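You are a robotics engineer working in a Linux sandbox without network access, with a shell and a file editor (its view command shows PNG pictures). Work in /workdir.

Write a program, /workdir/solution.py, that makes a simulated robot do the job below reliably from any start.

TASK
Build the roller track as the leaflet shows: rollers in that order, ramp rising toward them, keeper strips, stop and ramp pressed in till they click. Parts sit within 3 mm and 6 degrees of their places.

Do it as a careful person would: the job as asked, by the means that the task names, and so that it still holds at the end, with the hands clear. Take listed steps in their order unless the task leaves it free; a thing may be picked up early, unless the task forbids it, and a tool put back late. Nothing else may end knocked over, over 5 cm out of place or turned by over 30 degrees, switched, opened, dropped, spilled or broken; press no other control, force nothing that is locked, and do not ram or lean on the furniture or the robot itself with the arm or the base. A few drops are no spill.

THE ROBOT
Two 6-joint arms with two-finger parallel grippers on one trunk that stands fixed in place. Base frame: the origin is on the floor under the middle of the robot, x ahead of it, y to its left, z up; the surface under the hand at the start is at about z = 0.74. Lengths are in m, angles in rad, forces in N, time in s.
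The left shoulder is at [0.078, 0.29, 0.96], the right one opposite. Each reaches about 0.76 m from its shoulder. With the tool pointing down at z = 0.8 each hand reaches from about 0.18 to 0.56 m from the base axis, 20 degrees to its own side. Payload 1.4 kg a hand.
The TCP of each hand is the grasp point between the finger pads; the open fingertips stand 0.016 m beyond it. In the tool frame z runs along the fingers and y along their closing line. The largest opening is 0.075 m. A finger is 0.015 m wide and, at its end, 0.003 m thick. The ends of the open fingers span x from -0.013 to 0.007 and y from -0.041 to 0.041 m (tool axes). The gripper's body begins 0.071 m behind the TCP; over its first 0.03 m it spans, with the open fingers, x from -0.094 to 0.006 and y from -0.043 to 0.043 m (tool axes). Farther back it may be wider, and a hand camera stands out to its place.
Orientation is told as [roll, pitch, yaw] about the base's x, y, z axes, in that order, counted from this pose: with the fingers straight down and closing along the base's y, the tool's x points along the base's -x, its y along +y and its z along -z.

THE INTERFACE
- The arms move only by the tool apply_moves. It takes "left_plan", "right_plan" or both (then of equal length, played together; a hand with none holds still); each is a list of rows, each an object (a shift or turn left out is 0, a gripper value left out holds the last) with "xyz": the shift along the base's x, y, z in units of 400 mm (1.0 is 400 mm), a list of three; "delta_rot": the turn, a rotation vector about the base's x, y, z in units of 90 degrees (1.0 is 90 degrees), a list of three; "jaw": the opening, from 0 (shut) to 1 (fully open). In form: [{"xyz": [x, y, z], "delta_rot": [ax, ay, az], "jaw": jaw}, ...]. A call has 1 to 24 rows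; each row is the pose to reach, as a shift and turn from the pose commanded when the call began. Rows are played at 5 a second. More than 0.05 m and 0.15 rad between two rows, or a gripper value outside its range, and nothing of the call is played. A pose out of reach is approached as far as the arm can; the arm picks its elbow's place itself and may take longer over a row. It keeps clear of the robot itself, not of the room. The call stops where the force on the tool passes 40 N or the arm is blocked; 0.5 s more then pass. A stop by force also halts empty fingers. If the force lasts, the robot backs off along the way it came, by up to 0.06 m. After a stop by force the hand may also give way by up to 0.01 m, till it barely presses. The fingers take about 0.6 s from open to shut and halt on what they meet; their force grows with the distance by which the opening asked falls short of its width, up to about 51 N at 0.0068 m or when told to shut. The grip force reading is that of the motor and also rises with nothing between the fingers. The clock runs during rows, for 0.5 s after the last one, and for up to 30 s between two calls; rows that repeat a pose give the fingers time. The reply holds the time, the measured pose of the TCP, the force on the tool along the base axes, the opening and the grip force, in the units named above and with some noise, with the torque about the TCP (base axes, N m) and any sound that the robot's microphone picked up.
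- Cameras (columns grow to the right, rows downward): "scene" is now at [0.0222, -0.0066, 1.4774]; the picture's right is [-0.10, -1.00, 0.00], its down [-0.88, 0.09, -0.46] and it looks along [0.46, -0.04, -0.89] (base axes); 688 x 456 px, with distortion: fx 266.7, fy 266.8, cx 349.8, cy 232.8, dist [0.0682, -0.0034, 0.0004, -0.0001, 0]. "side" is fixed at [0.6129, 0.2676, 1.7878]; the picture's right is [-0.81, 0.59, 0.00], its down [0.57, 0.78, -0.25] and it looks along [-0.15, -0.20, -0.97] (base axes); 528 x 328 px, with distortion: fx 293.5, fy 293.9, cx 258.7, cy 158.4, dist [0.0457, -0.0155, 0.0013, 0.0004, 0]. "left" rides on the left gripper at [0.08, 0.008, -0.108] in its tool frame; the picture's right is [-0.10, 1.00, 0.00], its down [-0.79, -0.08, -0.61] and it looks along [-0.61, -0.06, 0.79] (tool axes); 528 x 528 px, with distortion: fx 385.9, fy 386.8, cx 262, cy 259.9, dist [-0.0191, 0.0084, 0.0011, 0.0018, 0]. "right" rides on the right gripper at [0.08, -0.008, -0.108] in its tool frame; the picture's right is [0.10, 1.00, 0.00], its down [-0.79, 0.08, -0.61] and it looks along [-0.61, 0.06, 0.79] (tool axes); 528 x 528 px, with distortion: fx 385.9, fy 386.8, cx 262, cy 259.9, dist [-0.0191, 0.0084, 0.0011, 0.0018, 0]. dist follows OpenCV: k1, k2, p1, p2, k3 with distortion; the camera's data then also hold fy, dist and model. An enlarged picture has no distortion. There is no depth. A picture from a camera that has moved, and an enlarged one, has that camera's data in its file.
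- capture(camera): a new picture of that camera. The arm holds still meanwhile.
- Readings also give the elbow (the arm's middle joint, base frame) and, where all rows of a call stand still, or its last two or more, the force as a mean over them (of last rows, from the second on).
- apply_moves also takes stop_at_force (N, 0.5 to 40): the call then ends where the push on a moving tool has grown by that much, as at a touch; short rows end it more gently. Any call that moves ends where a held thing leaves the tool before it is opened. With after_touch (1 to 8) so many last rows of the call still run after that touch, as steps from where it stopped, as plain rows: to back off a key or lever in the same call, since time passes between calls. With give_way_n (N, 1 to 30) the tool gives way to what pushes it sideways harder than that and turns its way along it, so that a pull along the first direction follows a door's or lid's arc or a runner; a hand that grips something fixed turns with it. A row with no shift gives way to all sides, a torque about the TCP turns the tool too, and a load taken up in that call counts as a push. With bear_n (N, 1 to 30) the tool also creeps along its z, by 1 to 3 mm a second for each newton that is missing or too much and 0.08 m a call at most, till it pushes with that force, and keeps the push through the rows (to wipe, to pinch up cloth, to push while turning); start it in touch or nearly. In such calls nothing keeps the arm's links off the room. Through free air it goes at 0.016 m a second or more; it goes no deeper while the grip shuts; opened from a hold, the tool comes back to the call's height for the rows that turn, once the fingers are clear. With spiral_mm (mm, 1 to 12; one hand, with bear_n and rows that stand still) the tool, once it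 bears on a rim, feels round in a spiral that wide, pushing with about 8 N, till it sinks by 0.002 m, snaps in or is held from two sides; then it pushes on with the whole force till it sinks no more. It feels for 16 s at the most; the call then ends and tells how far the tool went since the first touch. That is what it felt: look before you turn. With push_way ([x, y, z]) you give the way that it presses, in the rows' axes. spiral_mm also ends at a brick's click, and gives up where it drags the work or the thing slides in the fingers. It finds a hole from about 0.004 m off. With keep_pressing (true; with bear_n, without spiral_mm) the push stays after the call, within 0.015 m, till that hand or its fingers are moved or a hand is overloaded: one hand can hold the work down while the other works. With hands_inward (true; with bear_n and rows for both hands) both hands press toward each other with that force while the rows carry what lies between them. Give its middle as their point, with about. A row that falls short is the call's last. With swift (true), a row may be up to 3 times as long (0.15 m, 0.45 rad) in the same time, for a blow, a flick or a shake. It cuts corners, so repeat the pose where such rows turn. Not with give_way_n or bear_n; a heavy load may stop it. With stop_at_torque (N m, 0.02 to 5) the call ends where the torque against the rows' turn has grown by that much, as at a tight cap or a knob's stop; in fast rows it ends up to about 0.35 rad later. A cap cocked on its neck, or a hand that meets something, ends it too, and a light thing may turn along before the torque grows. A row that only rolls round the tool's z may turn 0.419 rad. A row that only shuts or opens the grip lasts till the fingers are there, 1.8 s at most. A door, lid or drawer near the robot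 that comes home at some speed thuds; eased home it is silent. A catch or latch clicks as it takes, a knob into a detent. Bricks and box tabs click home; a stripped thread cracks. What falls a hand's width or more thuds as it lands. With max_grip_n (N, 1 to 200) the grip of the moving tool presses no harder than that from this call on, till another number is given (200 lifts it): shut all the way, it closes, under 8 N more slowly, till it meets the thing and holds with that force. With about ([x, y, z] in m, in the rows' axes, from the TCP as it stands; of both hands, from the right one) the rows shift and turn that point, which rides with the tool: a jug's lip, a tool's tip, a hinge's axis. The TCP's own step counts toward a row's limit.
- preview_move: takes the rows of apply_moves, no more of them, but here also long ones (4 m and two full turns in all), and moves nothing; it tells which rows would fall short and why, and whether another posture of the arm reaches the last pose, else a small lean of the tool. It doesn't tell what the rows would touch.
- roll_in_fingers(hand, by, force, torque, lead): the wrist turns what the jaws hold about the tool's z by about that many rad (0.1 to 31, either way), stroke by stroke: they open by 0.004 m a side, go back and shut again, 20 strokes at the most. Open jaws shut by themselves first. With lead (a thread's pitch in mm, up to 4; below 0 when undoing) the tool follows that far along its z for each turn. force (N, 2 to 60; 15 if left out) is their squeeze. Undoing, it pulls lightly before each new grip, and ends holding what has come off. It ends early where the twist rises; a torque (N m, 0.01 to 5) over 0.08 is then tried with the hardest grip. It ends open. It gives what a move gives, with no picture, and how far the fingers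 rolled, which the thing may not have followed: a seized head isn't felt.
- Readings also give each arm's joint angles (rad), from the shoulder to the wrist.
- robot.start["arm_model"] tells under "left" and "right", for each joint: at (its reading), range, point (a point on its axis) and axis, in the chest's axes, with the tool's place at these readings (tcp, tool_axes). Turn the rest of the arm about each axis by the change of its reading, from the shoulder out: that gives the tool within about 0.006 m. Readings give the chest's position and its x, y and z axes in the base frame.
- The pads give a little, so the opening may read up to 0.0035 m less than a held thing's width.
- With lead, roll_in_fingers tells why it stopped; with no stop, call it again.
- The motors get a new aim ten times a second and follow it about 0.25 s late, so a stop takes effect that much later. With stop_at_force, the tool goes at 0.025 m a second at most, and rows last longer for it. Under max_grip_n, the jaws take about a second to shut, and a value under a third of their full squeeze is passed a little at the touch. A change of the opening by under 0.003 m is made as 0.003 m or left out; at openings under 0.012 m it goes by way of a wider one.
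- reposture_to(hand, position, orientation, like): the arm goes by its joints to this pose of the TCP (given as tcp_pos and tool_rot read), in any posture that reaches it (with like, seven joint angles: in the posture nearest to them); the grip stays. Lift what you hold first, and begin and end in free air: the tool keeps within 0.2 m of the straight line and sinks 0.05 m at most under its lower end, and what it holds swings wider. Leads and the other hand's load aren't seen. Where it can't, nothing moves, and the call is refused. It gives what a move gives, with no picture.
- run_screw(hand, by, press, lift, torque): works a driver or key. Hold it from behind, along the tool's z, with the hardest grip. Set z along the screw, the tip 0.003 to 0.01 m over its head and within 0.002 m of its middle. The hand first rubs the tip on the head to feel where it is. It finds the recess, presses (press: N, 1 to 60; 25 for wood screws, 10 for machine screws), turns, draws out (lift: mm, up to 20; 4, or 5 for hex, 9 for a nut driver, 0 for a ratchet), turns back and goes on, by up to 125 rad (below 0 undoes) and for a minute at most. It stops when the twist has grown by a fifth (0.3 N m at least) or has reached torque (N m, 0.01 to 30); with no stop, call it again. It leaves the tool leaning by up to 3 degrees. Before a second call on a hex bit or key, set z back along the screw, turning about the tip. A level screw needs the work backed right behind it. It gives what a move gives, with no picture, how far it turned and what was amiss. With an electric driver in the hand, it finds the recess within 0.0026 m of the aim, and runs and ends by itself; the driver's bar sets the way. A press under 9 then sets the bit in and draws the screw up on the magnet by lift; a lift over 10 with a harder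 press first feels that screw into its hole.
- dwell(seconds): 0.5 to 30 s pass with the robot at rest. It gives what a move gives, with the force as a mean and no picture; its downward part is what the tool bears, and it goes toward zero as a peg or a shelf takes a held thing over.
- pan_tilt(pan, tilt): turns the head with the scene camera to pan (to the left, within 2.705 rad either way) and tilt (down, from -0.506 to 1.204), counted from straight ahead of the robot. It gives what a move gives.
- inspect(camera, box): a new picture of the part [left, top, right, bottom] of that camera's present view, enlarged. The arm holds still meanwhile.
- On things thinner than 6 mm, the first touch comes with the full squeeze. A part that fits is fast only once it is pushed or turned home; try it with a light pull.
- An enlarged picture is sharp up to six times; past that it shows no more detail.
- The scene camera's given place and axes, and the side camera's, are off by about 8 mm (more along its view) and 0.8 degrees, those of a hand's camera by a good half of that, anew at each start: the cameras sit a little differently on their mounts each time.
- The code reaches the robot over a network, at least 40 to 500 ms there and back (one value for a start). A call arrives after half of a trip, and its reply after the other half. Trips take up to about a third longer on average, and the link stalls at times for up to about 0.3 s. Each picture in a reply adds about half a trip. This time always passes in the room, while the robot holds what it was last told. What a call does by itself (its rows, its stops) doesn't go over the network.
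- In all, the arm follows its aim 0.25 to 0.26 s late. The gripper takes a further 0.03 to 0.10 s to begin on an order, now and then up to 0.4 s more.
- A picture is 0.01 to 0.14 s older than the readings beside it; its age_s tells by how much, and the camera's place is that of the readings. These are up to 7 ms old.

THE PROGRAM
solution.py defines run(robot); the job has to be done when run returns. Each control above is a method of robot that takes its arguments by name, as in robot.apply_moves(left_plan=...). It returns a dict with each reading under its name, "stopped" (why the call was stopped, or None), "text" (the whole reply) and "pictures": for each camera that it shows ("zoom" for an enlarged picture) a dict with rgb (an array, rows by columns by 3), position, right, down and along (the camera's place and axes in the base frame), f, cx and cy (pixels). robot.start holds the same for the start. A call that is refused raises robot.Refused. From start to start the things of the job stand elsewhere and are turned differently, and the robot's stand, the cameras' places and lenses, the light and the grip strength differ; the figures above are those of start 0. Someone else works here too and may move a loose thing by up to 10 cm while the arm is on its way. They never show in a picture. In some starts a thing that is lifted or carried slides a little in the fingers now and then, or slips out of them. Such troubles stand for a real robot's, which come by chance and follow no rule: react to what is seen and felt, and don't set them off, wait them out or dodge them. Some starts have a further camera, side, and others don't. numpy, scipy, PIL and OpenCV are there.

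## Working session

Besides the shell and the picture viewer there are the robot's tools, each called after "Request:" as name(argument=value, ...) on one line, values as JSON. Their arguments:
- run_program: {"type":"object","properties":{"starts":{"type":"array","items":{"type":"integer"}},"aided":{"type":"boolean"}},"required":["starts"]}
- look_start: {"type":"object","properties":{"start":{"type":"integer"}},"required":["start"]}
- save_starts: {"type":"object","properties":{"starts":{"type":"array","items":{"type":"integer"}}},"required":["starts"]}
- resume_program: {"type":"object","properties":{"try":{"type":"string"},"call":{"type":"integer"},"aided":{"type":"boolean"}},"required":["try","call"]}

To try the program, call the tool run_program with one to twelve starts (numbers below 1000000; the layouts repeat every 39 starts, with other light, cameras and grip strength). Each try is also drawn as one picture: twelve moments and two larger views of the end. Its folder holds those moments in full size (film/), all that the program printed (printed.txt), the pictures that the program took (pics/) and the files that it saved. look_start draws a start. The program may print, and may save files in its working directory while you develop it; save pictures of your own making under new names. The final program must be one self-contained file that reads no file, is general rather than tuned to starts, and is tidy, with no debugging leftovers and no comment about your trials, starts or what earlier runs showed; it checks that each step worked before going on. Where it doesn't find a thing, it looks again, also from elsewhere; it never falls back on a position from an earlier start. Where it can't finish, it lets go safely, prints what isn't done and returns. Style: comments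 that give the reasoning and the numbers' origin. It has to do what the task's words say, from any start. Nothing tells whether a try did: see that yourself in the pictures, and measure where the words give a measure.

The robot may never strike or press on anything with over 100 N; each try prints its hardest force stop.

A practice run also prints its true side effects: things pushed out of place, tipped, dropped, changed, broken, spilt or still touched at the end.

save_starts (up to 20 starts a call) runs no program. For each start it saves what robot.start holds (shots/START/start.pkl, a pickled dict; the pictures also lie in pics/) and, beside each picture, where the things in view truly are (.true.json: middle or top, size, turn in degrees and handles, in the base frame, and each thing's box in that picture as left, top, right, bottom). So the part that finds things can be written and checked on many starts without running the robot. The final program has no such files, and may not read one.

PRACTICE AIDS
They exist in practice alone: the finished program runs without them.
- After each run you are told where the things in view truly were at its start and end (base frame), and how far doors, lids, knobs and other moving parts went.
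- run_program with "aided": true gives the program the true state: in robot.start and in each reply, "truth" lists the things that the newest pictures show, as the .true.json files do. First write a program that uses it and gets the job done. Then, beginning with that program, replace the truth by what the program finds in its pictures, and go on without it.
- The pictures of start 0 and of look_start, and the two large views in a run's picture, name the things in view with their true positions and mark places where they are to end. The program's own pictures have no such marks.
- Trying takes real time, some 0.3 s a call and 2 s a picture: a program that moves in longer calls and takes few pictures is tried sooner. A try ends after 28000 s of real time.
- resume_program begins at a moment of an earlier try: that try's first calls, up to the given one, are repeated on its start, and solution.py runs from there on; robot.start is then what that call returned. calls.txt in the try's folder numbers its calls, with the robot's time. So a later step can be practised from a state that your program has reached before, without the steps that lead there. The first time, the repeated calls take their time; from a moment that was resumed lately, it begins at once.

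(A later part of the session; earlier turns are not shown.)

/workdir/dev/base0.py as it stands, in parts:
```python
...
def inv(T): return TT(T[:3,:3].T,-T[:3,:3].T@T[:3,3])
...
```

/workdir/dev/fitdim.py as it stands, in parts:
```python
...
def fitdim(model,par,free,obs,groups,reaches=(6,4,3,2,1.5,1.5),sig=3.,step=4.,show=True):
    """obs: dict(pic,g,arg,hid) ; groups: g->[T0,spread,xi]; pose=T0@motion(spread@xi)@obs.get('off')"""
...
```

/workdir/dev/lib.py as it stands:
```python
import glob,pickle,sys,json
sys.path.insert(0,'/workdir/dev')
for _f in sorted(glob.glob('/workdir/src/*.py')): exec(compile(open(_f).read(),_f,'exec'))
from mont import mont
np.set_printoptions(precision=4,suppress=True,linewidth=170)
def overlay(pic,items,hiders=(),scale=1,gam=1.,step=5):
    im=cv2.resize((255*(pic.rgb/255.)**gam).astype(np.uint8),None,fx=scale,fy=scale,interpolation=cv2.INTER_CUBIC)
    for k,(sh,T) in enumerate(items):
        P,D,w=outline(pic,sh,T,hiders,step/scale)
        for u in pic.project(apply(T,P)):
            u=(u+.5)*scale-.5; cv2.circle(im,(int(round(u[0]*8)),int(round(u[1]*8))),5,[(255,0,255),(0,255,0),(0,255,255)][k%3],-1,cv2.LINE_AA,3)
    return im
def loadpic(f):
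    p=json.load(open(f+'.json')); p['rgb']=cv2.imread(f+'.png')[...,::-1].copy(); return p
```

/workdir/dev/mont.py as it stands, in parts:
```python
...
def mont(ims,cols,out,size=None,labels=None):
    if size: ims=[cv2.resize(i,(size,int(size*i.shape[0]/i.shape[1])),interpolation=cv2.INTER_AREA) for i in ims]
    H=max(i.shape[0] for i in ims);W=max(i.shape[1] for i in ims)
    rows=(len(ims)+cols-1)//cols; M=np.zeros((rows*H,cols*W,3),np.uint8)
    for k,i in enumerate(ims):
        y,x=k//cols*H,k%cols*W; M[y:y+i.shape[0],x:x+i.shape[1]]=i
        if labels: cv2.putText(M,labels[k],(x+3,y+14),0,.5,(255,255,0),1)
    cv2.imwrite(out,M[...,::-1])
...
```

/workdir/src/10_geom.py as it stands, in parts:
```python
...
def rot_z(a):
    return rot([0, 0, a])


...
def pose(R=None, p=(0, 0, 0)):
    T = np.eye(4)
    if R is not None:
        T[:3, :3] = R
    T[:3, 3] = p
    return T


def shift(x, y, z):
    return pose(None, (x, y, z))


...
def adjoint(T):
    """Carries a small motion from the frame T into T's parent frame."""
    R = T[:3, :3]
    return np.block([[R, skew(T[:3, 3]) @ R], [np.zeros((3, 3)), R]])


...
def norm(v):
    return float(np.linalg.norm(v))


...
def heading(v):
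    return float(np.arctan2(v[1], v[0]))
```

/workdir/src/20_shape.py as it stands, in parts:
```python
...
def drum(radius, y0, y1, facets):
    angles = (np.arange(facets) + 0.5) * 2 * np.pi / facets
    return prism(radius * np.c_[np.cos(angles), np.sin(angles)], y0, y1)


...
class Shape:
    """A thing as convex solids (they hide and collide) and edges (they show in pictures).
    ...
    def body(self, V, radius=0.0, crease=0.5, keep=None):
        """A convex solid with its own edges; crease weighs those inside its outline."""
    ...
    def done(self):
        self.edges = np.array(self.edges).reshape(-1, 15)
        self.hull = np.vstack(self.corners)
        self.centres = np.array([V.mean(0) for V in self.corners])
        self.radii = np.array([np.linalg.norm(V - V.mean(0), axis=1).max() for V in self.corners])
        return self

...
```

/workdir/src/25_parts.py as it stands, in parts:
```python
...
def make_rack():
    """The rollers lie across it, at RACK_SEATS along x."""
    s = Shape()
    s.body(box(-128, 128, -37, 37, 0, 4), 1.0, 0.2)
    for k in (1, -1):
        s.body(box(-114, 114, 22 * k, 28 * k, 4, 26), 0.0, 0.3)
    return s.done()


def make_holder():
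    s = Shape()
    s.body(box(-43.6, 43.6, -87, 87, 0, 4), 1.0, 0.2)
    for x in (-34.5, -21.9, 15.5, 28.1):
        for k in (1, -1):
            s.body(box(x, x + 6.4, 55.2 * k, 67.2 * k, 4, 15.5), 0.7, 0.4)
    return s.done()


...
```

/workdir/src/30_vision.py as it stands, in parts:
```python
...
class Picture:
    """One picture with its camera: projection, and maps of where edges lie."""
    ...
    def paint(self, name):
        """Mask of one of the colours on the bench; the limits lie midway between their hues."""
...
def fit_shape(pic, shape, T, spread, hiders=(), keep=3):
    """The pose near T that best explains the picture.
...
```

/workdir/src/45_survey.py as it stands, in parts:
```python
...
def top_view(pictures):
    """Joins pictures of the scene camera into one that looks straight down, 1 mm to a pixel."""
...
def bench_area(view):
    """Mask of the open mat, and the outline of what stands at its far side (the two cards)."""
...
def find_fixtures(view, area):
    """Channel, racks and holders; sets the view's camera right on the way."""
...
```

View /tmp/m.png

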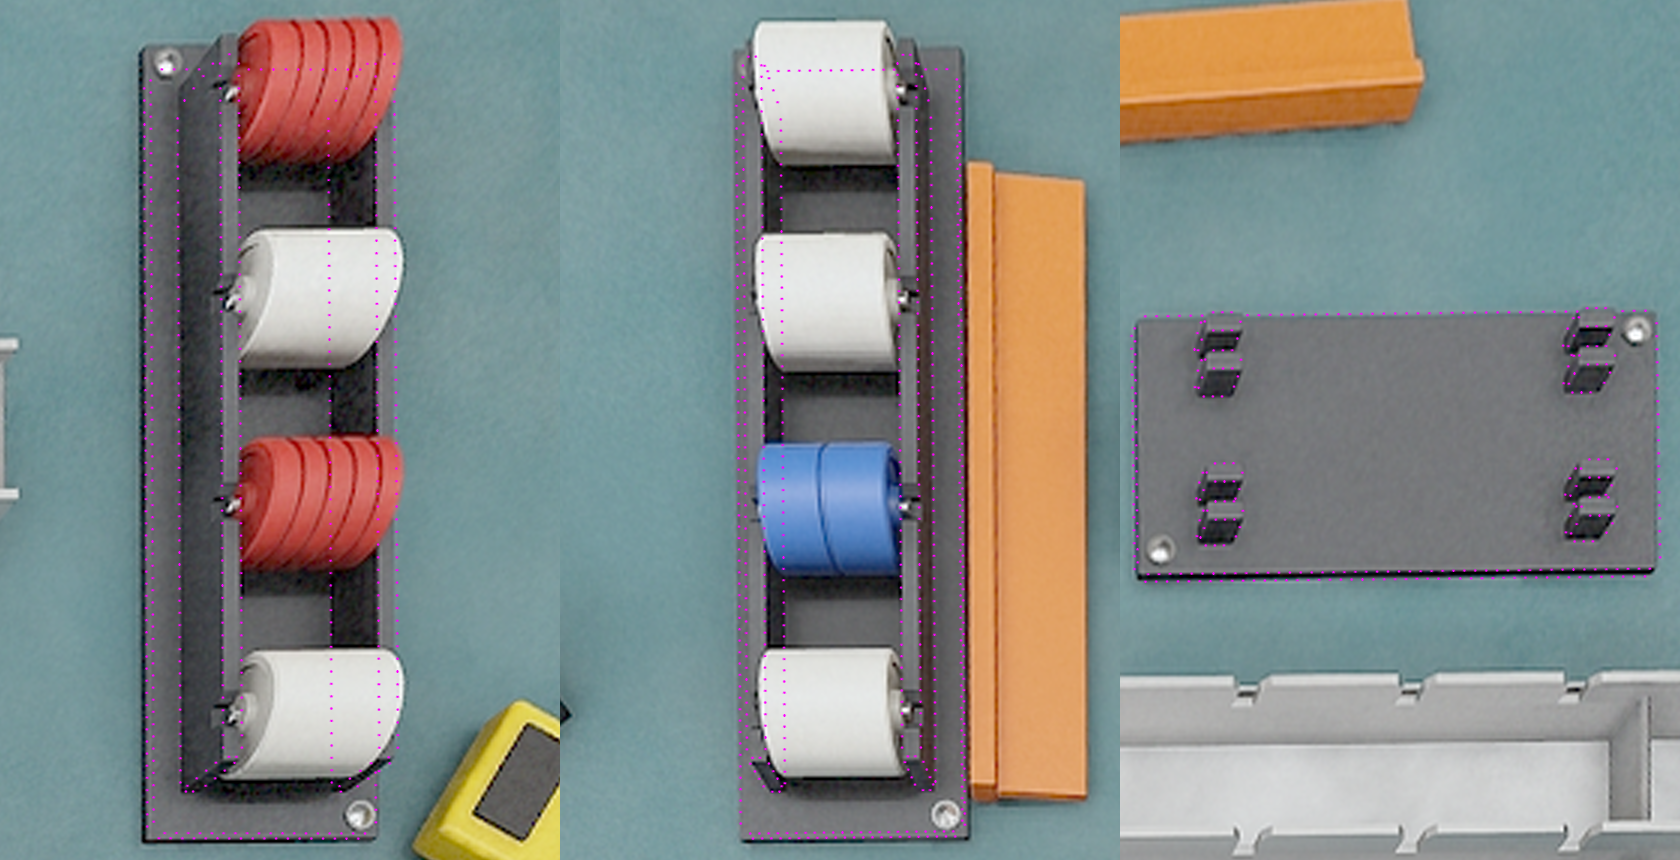

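```bash
cd /workdir && cat dev/fitdim.py && cat dev/f_rack.py | head -40
```

```text
exec(open('/workdir/dev/lib.py').read())
import scipy.sparse as sp, scipy.sparse.linalg as spl
MT={'left':pose(rot([-0.4963,-0.5476,1.6021]),[.08,.0077,-.107]),'right':pose(rot([-0.5335,-0.4839,1.4159]),[.08,-.0079,-.1075])}
def which(sh,P,D):
    E=sh.edges; a=E[:,:3]; d=E[:,3:6]-a; l2=(d*d).sum(1)
    t=np.clip(((P[:,None]-a)*d).sum(2)/l2,0,1); dist=abs(np.linalg.norm(P[:,None]-a-t[...,None]*d,axis=2)-E[:,12])+(abs(D@unit(d).T)<.99999)
    i=dist.argmin(1); return i,t[np.arange(len(i)),i]
def fitdim(model,par,free,obs,groups,reaches=(6,4,3,2,1.5,1.5),sig=3.,step=4.,show=True):
    """obs: dict(pic,g,arg,hid) ; groups: g->[T0,spread,xi]; pose=T0@motion(spread@xi)@obs.get('off')"""
    par=dict(par); p0=dict(par); gi={}; n=len(free)
    for g,v in groups.items():
        if len(v)==2: v.append(np.zeros(v[1].shape[1]))
        gi[g]=n; n+=v[1].shape[1]
    for reach in reaches:
        cache={}; As=[];ms=[];ws=[]
        for o in obs:
            key=o.get('arg')
            if key not in cache:
                mk=lambda q: model(q) if key is None else model(q,key)
                sh=mk(par); cache[key]=sh,[(mk({**par,k:par[k]+.02}).edges-sh.edges)/.02 for k in free]
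            sh,dE=cache[key]; T0,S,xi=groups[o['g']]; off=o.get('off',np.eye(4)); T=T0@motion(S@xi)@off; pic=o['pic']
            P,D,w=outline(pic,sh,T,o.get('hid',()),step)
            if len(P)==0: continue
            u,nn,J=linearise(pic,P,D,T); m=pic.edge_offsets(u,nn,reach*o.get('k',1)); ok=np.isfinite(m); i,t=which(sh,P,D)
            A=np.zeros((len(P),n)); A[:,gi[o['g']]:gi[o['g']]+S.shape[1]]=J@adjoint(inv(off))@S
            E=sh.edges[i]; rad=unit(P-E[:,:3]-(E[:,3:6]-E[:,:3])*t[:,None])
            for k,d in enumerate(dE): A[:,k]=((d[i,:3]*(1-t[:,None])+d[i,3:6]*t[:,None]+d[i,12:13]*rad)*J[:,:3]).sum(1)
            As.append(sp.csr_matrix(A[ok])); ms.append(m[ok]); ws.append(w[ok]/.3**2/max(1,w.sum()/60)); o['share']=(ok*w*np.exp(-.5*(np.nan_to_num(m)/.7)**2)).sum()/w.sum()
        A=sp.vstack(As); m=np.concatenate(ms); w=np.concatenate(ws)
        x0=np.r_[[par[k]-p0[k] for k in free],np.concatenate([v[2] for v in groups.values()])]; pr=np.r_[np.full(len(free),1/sig**2),np.ones(n-len(free))]; x=np.zeros(n)
        for it in range(5):
            ww=w/(1+((m-A@x)/(.35*reach))**2); H=(A.T@sp.diags(ww)@A).toarray()+np.diag(pr); x=np.linalg.solve(H,A.T@(ww*m)-pr*x0)
        for k,f in enumerate(free): par[f]+=x[k]
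        for g,v in groups.items(): v[2]=v[2]+x[gi[g]:gi[g]+len(v[2])]
    sd=np.sqrt(np.diag(np.linalg.inv(H)))
    for o in obs: T0,S,xi=groups[o['g']]; o['T']=T0@motion(S@xi)@o.get('off',np.eye(4))
    if show: print(' '.join('%s=%.2f(%.2f)'%(f,par[f],sd[k]) for k,f in enumerate(free))); print('med res %.2f'%np.median(abs(m-A@x)),'share',np.round(np.percentile([o['share'] for o in obs],[0,10,50,90]),2))
    return par
exec(open('/workdir/dev/f_parts.py').read().split("def stop")[0])
def drum(r,y0,y1,n=24,x=0,z=0): return np.array([[x+r*np.cos(a),y,z+r*np.sin(a)] for a in (np.arange(n)+.5)*2*np.pi/n for y in(y0,y1)])
def rack(q):
    s=Shape()
    for x in(-99,-33,33,99): s.body(drum(18.08,-q['rl'],q['rl'],24,x,23),1.,.3)
    s.body(box(-q['px'],q['px'],-q['py'],q['py'],0,q['pz']),1.,.3)
    for k in(1,-1):
        s.body(box(-q['rx'],q['rx'],k*q['y0'],k*q['y1'],q['pz'],q['rz']),0,.5)
    return s.done()
def holder(q):
    s=Shape(); s.body(box(-q['px'],q['px'],-q['py'],q['py'],0,4),1.,.3)
    for x in(-25,25):
        for k in(1,-1):
            for j in (1,-1): s.body(box(x+k*q['c0'],x+k*q['c1'],j*q['y0'],j*q['y1'],4,q['cz']),.7,.5)
    return s.done()
if __name__=='__main__':
    p=Picture(L2[16]['pic'],'r'); p2=Picture(L[33]['pic'],'l')
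    T=pnp(p,[(99,-24,23),(33,-24,23),(-33,-24,23),(-99,-24,23),(33,20,41),(-33,20,41),(-99,20,41)],[(88,238),(205,229),(324,221),(451,213),(216,309),(326,303),(448,297)])
    def bp(p,T,u,z):
        r=T[:3,:3].T@p.rays(u)[0]; c=inv(T)[:3,3]; return np.round((c+r*(z*MM-c[2])/r[2])*1e3,1)
    print([bp(p,T,u,4) for u in((42,203),(500,168),(76,218))],[bp(p,T,u,26) for u in((60,235),(484,207),(480,214))])
    par=dict(rl=20.,px=125.,py=38.,pz=4.,rx=112.,y0=22.,y1=28.,rz=26.)
    def rollers():
        s=Shape()
        for x in(-99,-33,33,99): s.body(drum(18.08,-20,20,24,x,23),1.,.3)
        return s.done()
    f=fit_shape(p,rollers(),T,np.diag([.004]*3+[.05]*3)); print(f.share); T=f.T
    print([bp(p,T,u,4) for u in((42,203),(500,168),(76,218))],[bp(p,T,u,26) for u in((60,235),(484,207),(480,214))])
    ims=[overlay(p,[(rack(par),T)],gam=.6,scale=2)[250:750]]
    Th=inv(p2.told)@shift(.515,.135,.74); c=lambda u,z:bp(p2,Th,u,z)
    print([c(u,4) for u in((433,175),(416,337),(86,354))],[c(u,16) for u in((364,212),(392,212),(364,222),(362,241),(362,249),(358,330),(358,338),(110,345),(112,353),(90,260))])
    Ls=pickle.load(open('runs/009_start36/log.pkl','rb')); ims.append(cv2.resize((255*(Ls[5]['pic']['rgb']/255.)**.6).astype(np.uint8),None,fx=1.5,fy=1.5))
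    mont(ims,1,'/tmp/m.png')
```

```bash
cd /workdir && cat > dev/f_bench.py <<'E'
exec(open('/workdir/dev/fitdim.py').read())
def bench(q):
    s=Shape()
    for y in(-335,335):
        o=np.array([404,y,0])
        for x in(-99,-33,33,99): s.body(drum(18.08,-20,20,24)+o+[x,0,23],1.,.2)
        s.body(box(-q['px'],q['px'],-q['py'],q['py'],0,q['pz'])+o,q['r'],.3)
        for k in(1,-1): s.body(box(-q['rx'],q['rx'],k*q['y0'],k*q['y1'],q['pz'],q['rz'])+o,0,.5)
    for y in(-135,135):
        o=np.array([515,y,0])
        s.body(box(-q['hx'],q['hx'],-q['hy'],q['hy'],0,q['hz'])+o,q['r'],.3)
        for x in(-25,25):
            for k in(1,-1):
                for j in (1,-1): s.body(box(x+k*q['c0'],x+k*q['c1'],j*q['cy0'],j*q['cy1'],q['hz'],q['cz'])+o,.7,.5)
    return s.done()
par=dict(px=130,py=37,pz=4,rx=114,y0=22,y1=28,rz=26,hx=43,hy=85.5,hz=4,c0=3.1,c1=9.5,cy0=54,cy1=66,cz=15.5,r=.8)
obs=[];groups={};V={}
for s in (1,3,7,21,29,36,11,28):
    L=pickle.load(open(f'runs/009_start{s}/log.pkl','rb')); pics=[Picture(l['pic'],'scene') for l in L[:7]]
    view=top_view(pics); area,cards=bench_area(view); fx=find_fixtures(view,area)
    a,b=sorted([t.T[:3,3] for t in fx if t.kind is ROLLER_RACK],key=lambda p:p[1]); c=(a+b)/2
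    T=pose(rot_z(heading(b-a)-np.pi/2),c)@shift(-.404,0,0); e=view.at[:3,3]; T[:3,3]+=(e-c)*(1-.67/norm(b-a))
    f=fit_shape(view,bench(par),inv(view.at)@T,adjoint(shift(.45,0,0))*([.002,.002,.003,.006,.006,.003])); T=view.at@f.T
    Tc=inv(pics[1].told)@view.told@f.T; groups[s]=[Tc,adjoint(shift(.45,0,0))*([.002,.002,.003,.006,.006,.003])]
    for p in pics[1:]: obs.append(dict(pic=p,g=s))
par=fitdim(bench,par,[k for k in par if k!='r'],obs,groups,reaches=(3,2,1.5,1.5,1.2),step=3)
ims=[overlay(o['pic'],[(bench(par),o['T'])],gam=.55,scale=1.5,step=6) for o in (obs[3],obs[30])]
mont(ims,1,'/tmp/m.png')
E
python3 dev/f_bench.py
```

```text
px=130.00(0.03) py=36.25(0.02) pz=4.50(0.05) rx=114.97(0.05) y0=21.88(0.02) y1=27.08(0.01) rz=26.15(0.05) hx=42.42(0.02) hy=85.46(0.03) hz=3.58(0.06) c0=3.75(0.06) c1=8.80(0.05) cy0=54.12(0.04) cy1=65.93(0.04) cz=15.31(0.07)Traceback (most recent call last):
  File "/workdir/dev/f_bench.py", line 26, in <module>
    par=fitdim(bench,par,[k for k in par if k!='r'],obs,groups,reaches=(3,2,1.5,1.5,1.2),step=3)
  File "<string>", line 37, in fitdim
KeyError: 'share'
```

View /tmp/m.png

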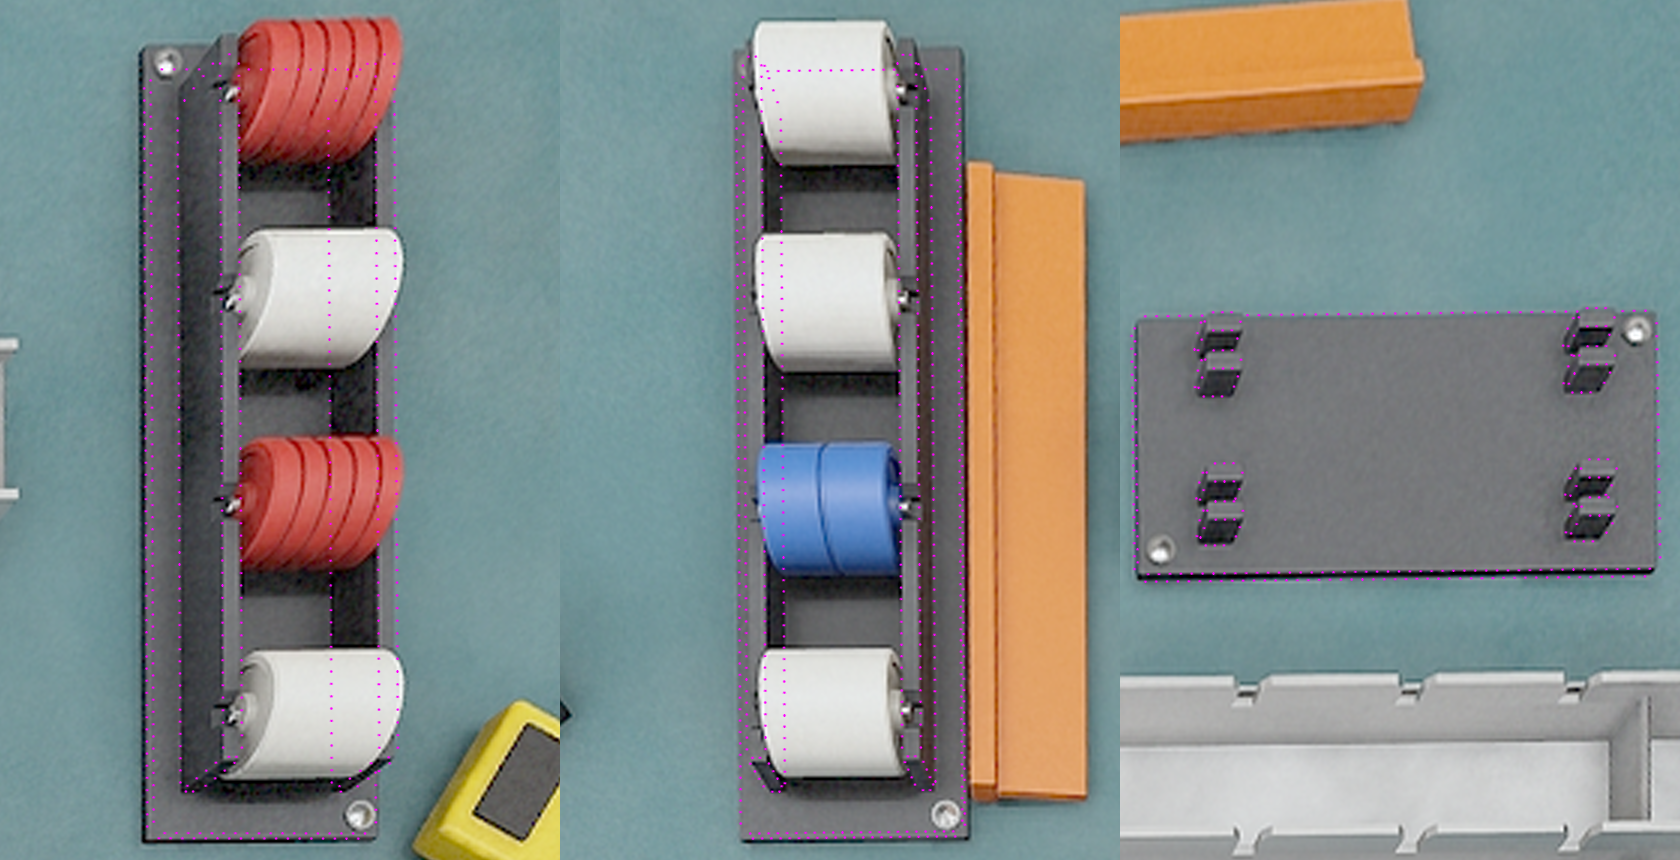

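```bash
cd /workdir && python3 - <<'E'
s=open('src/25_parts.py').read()
s=s.replace("s.body(box(-128, 128, -37, 37, 0, 4), 1.0, 0.2)","s.body(box(-130, 130, -36.1, 36.1, 0, 4), 0.8, 0.2)")
s=s.replace("s.body(box(-114, 114, 22 * k, 28 * k, 4, 26), 0.0, 0.3)","s.body(box(-115, 115, 22 * k, 27 * k, 4, 26), 0.0, 0.3)")
s=s.replace("s.body(box(-43.6, 43.6, -87, 87, 0, 4), 1.0, 0.2)","s.body(box(-42.2, 42.2, -85.3, 85.3, 0, 4), 0.8, 0.2)")
s=s.replace("for x in (-34.5, -21.9, 15.5, 28.1):","for x in (-33.8, -21.6, 16.2, 28.4):")
s=s.replace("s.body(box(x, x + 6.4, 55.2 * k, 67.2 * k, 4, 15.5), 0.7, 0.4)","s.body(box(x, x + 5.4, 54 * k, 66 * k, 4, 15.5), 0.7, 0.4)")
open('src/25_parts.py','w').write(s)
E
python3 dev/t_survey.py 1 3 7 21 29 > /tmp/a.txt & python3 dev/t_survey.py 28 11 32 36 37; wait; cat /tmp/a.txt
```

```text
== start 28 t 0.4 2.0 3.9 cards 3 fix [0.78, 0.74, 0.65, 0.65, 0.66] parts 14
   keeper strip  sc 0.62 err [-0.7  0.3  1. ] tilt 76/73 xaxis [0.54 0.84 0.06] yaw 58/-121
   keeper strip  sc 0.69 err [-5.4 -3.3 10.7] tilt 91/82 xaxis [-0.05  0.99  0.09] yaw 93/91
   keeper strip  sc 0.84 err [ 2.7  0.3 -3.5] tilt 1/0 xaxis [-0. -1. -0.] yaw -90/-90
   red roller    sc 0.31 err [1.6 0.7 0. ] tilt 0/11 xaxis [ 1.   -0.01 -0.  ] yaw -0/0
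   white roller  sc 0.39 err [1.6 1.5 0. ] tilt 0/11 xaxis [ 1.   -0.01 -0.  ] yaw -0/0
   white roller  sc 0.28 err [1.6 1.  0. ] tilt 0/11 xaxis [ 1.   -0.01 -0.  ] yaw -0/0
   stop          sc 0.67 err [-2.7  4.3  0.9] tilt 93/92 xaxis [-0.01  0.05 -1.  ] yaw -83/-83
== start 11 t 0.3 1.8 3.8 cards 3 fix [0.8, 0.75, 0.6, 0.71, 0.67] parts 14
   keeper strip  sc 0.76 err [-3.1 -1.4  0.4] tilt 84/82 xaxis [-0.38  0.93  0.  ] yaw 111/111
   keeper strip  sc 0.57 err [-2.3  1.6  2.4] tilt 82/90 xaxis [-0.08  1.   -0.  ] yaw 94/94
   blue roller   sc 0.78 err [ 1.5 -1.6  0. ] tilt 0/11 xaxis [1.   0.02 0.  ] yaw 0/0
== start 32 t 0.3 1.8 3.6 cards 2 fix [0.83, 0.73, 0.68, 0.68, 0.65] parts 14
== start 36 t 0.3 1.9 3.8 cards 2 fix [0.84, 0.73, 0.64, 0.81, 0.75] parts 14
   keeper strip  sc 0.85 err [-1.7  2.6  2.7] tilt 86/82 xaxis [0.29 0.96 0.03] yaw 73/72
   ramp          sc 0.89 err [-0.8 -2.2  0.4] tilt 88/90 xaxis [0.02 0.02 1.  ] yaw 36/36
== start 37 t 0.3 1.9 3.5 cards 0 fix [0.76, 0.74, 0.81, 0.68] parts 14
   unmatched rack [ 0.3528 -0.3303  0.753 ] 0.76
   unmatched white roller [0.8366 0.2294 0.758 ] 0.23
   unmatched white roller [0.8473 0.1763 0.7585] 0.51
   unmatched white roller [0.8399 0.5027 0.7581] 0.34
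   unmatched white roller [0.8447 0.379  0.7581] 0.3
   unmatched white roller [ 0.8282 -0.4698  0.758 ] 0.21
   keeper strip  sc 0.79 err [-0.4  1.   2.3] tilt 70/74 xaxis [ 1.   -0.01 -0.  ] yaw -0/0
   keeper strip  sc 0.68 err [ 0.6  0.5 -1.6] tilt 82/90 xaxis [ 0.1  1.  -0. ] yaw 84/85
== start 1 t 0.4 1.9 3.8 cards 2 fix [0.78, 0.76, 0.62, 0.68, 0.7] parts 14
   keeper strip  sc 0.76 err [-2.2 -0.1  0.8] tilt 83/82 xaxis [-0.48 -0.87  0.04] yaw -119/-119
   keeper strip  sc 0.80 err [-2.9  0.1  1. ] tilt 2/0 xaxis [ 0.01  1.   -0.03] yaw 89/-90
   blue roller   sc 0.28 err [ 1.3 -1.5  0. ] tilt 0/11 xaxis [1. 0. 0.] yaw -0/0
   white roller  sc 0.23 err [ 1.3 -1.6  0. ] tilt 0/11 xaxis [1. 0. 0.] yaw -0/0
   white roller  sc 0.23 err [ 0.3 -1.6  0. ] tilt 0/11 xaxis [1. 0. 0.] yaw -0/0
== start 3 t 0.3 1.9 3.7 cards 2 fix [0.77, 0.72, 0.63, 0.8, 0.67] parts 14
   keeper strip  sc 0.72 err [-4.6  0.5  3.2] tilt 82/82 xaxis [ 0.29 -0.96 -0.04] yaw -73/-74
   keeper strip  sc 0.79 err [-0.1 -1.1  3.2] tilt 84/82 xaxis [-0.99 -0.1   0.03] yaw -174/-174
   red roller    sc 0.27 err [1.5 1.6 0. ] tilt 0/11 xaxis [ 1.   -0.01 -0.  ] yaw 0/0
   white roller  sc 0.26 err [1.5 1.5 0. ] tilt 0/11 xaxis [ 1.   -0.01 -0.  ] yaw 0/0
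== start 7 t 0.3 1.8 3.9 cards 2 fix [0.83, 0.73, 0.69, 0.66, 0.61] parts 14
   keeper strip  sc 0.79 err [ 2.7  1.3 -3.6] tilt 0/0 xaxis [-0.01  1.    0.  ] yaw 90/-90
   keeper strip  sc 0.80 err [ 2.8 -0.6 -3.7] tilt 0/0 xaxis [-0.01  1.   -0.  ] yaw 90/-90
   white roller  sc 0.39 err [-1.   0.4  0. ] tilt 0/11 xaxis [1.   0.01 0.  ] yaw 0/0
   white roller  sc 0.39 err [-0.2 -0.5  0. ] tilt 0/11 xaxis [1.   0.01 0.  ] yaw -0/0
   white roller  sc 0.37 err [-0.2 -0.3  0. ] tilt 0/11 xaxis [1.   0.01 0.  ] yaw -0/0
== start 21 t 0.3 1.9 3.9 cards 4 fix [0.76, 0.74, 0.61, 0.76, 0.66] parts 14
   keeper strip  sc 0.61 err [-1.9  0.   1.6] tilt 82/90 xaxis [-0.42  0.91 -0.  ] yaw 115/115
   keeper strip  sc 0.74 err [0.7 2.2 0.5] tilt 83/82 xaxis [-0.05 -1.   -0.  ] yaw -93/-93
   blue roller   sc 0.55 err [ 1.3 -2.1  0. ] tilt 0/11 xaxis [ 1. -0.  0.] yaw 0/0
   white roller  sc 0.63 err [ 0.3 -2.2  0. ] tilt 0/11 xaxis [ 1. -0.  0.] yaw 0/0
   white roller  sc 0.27 err [ 0.3 -1.8  0. ] tilt 0/11 xaxis [ 1. -0.  0.] yaw 0/0
   white roller  sc 0.25 err [ 1.3 -1.9  0. ] tilt 0/11 xaxis [ 1. -0.  0.] yaw 0/0
   ramp          sc 0.76 err [-2.6 -1.5  0.3] tilt 90/90 xaxis [-0.03 -0.    1.  ] yaw 84/84
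== start 29 t 0.3 1.8 3.9 cards 2 fix [0.85, 0.73, 0.61, 0.85, 0.63] parts 14
```

```bash
cd /workdir && cat > /tmp/t.py <<'E'
exec(open('/workdir/dev/layouts.py').read().split("if __name__")[0])
C={'mat':(0,120,110),'red':(255,0,0),'orange':(255,140,0),'yellow':(255,255,0),'blue':(0,0,255),'white':(255,255,255),'black':(40,40,40)}
def show(p):
    im=np.full(p.rgb.shape,(255,0,255),np.uint8)
    for k in ['black','white','mat','red','orange','yellow','blue']: im[p.paint(k)]=C[k]
    return im
ims=[]
for s in (37,21):
    L=pickle.load(open(f'runs/009_start{s}/log.pkl','rb'))
    view=top_view([Picture(l['pic'],'scene') for l in L[:7]])
    ims+=[view.rgb,show(view)]
mont(ims,2,'/tmp/m.png',700)
E
python3 /tmp/t.py
```

```text
(no output)
```

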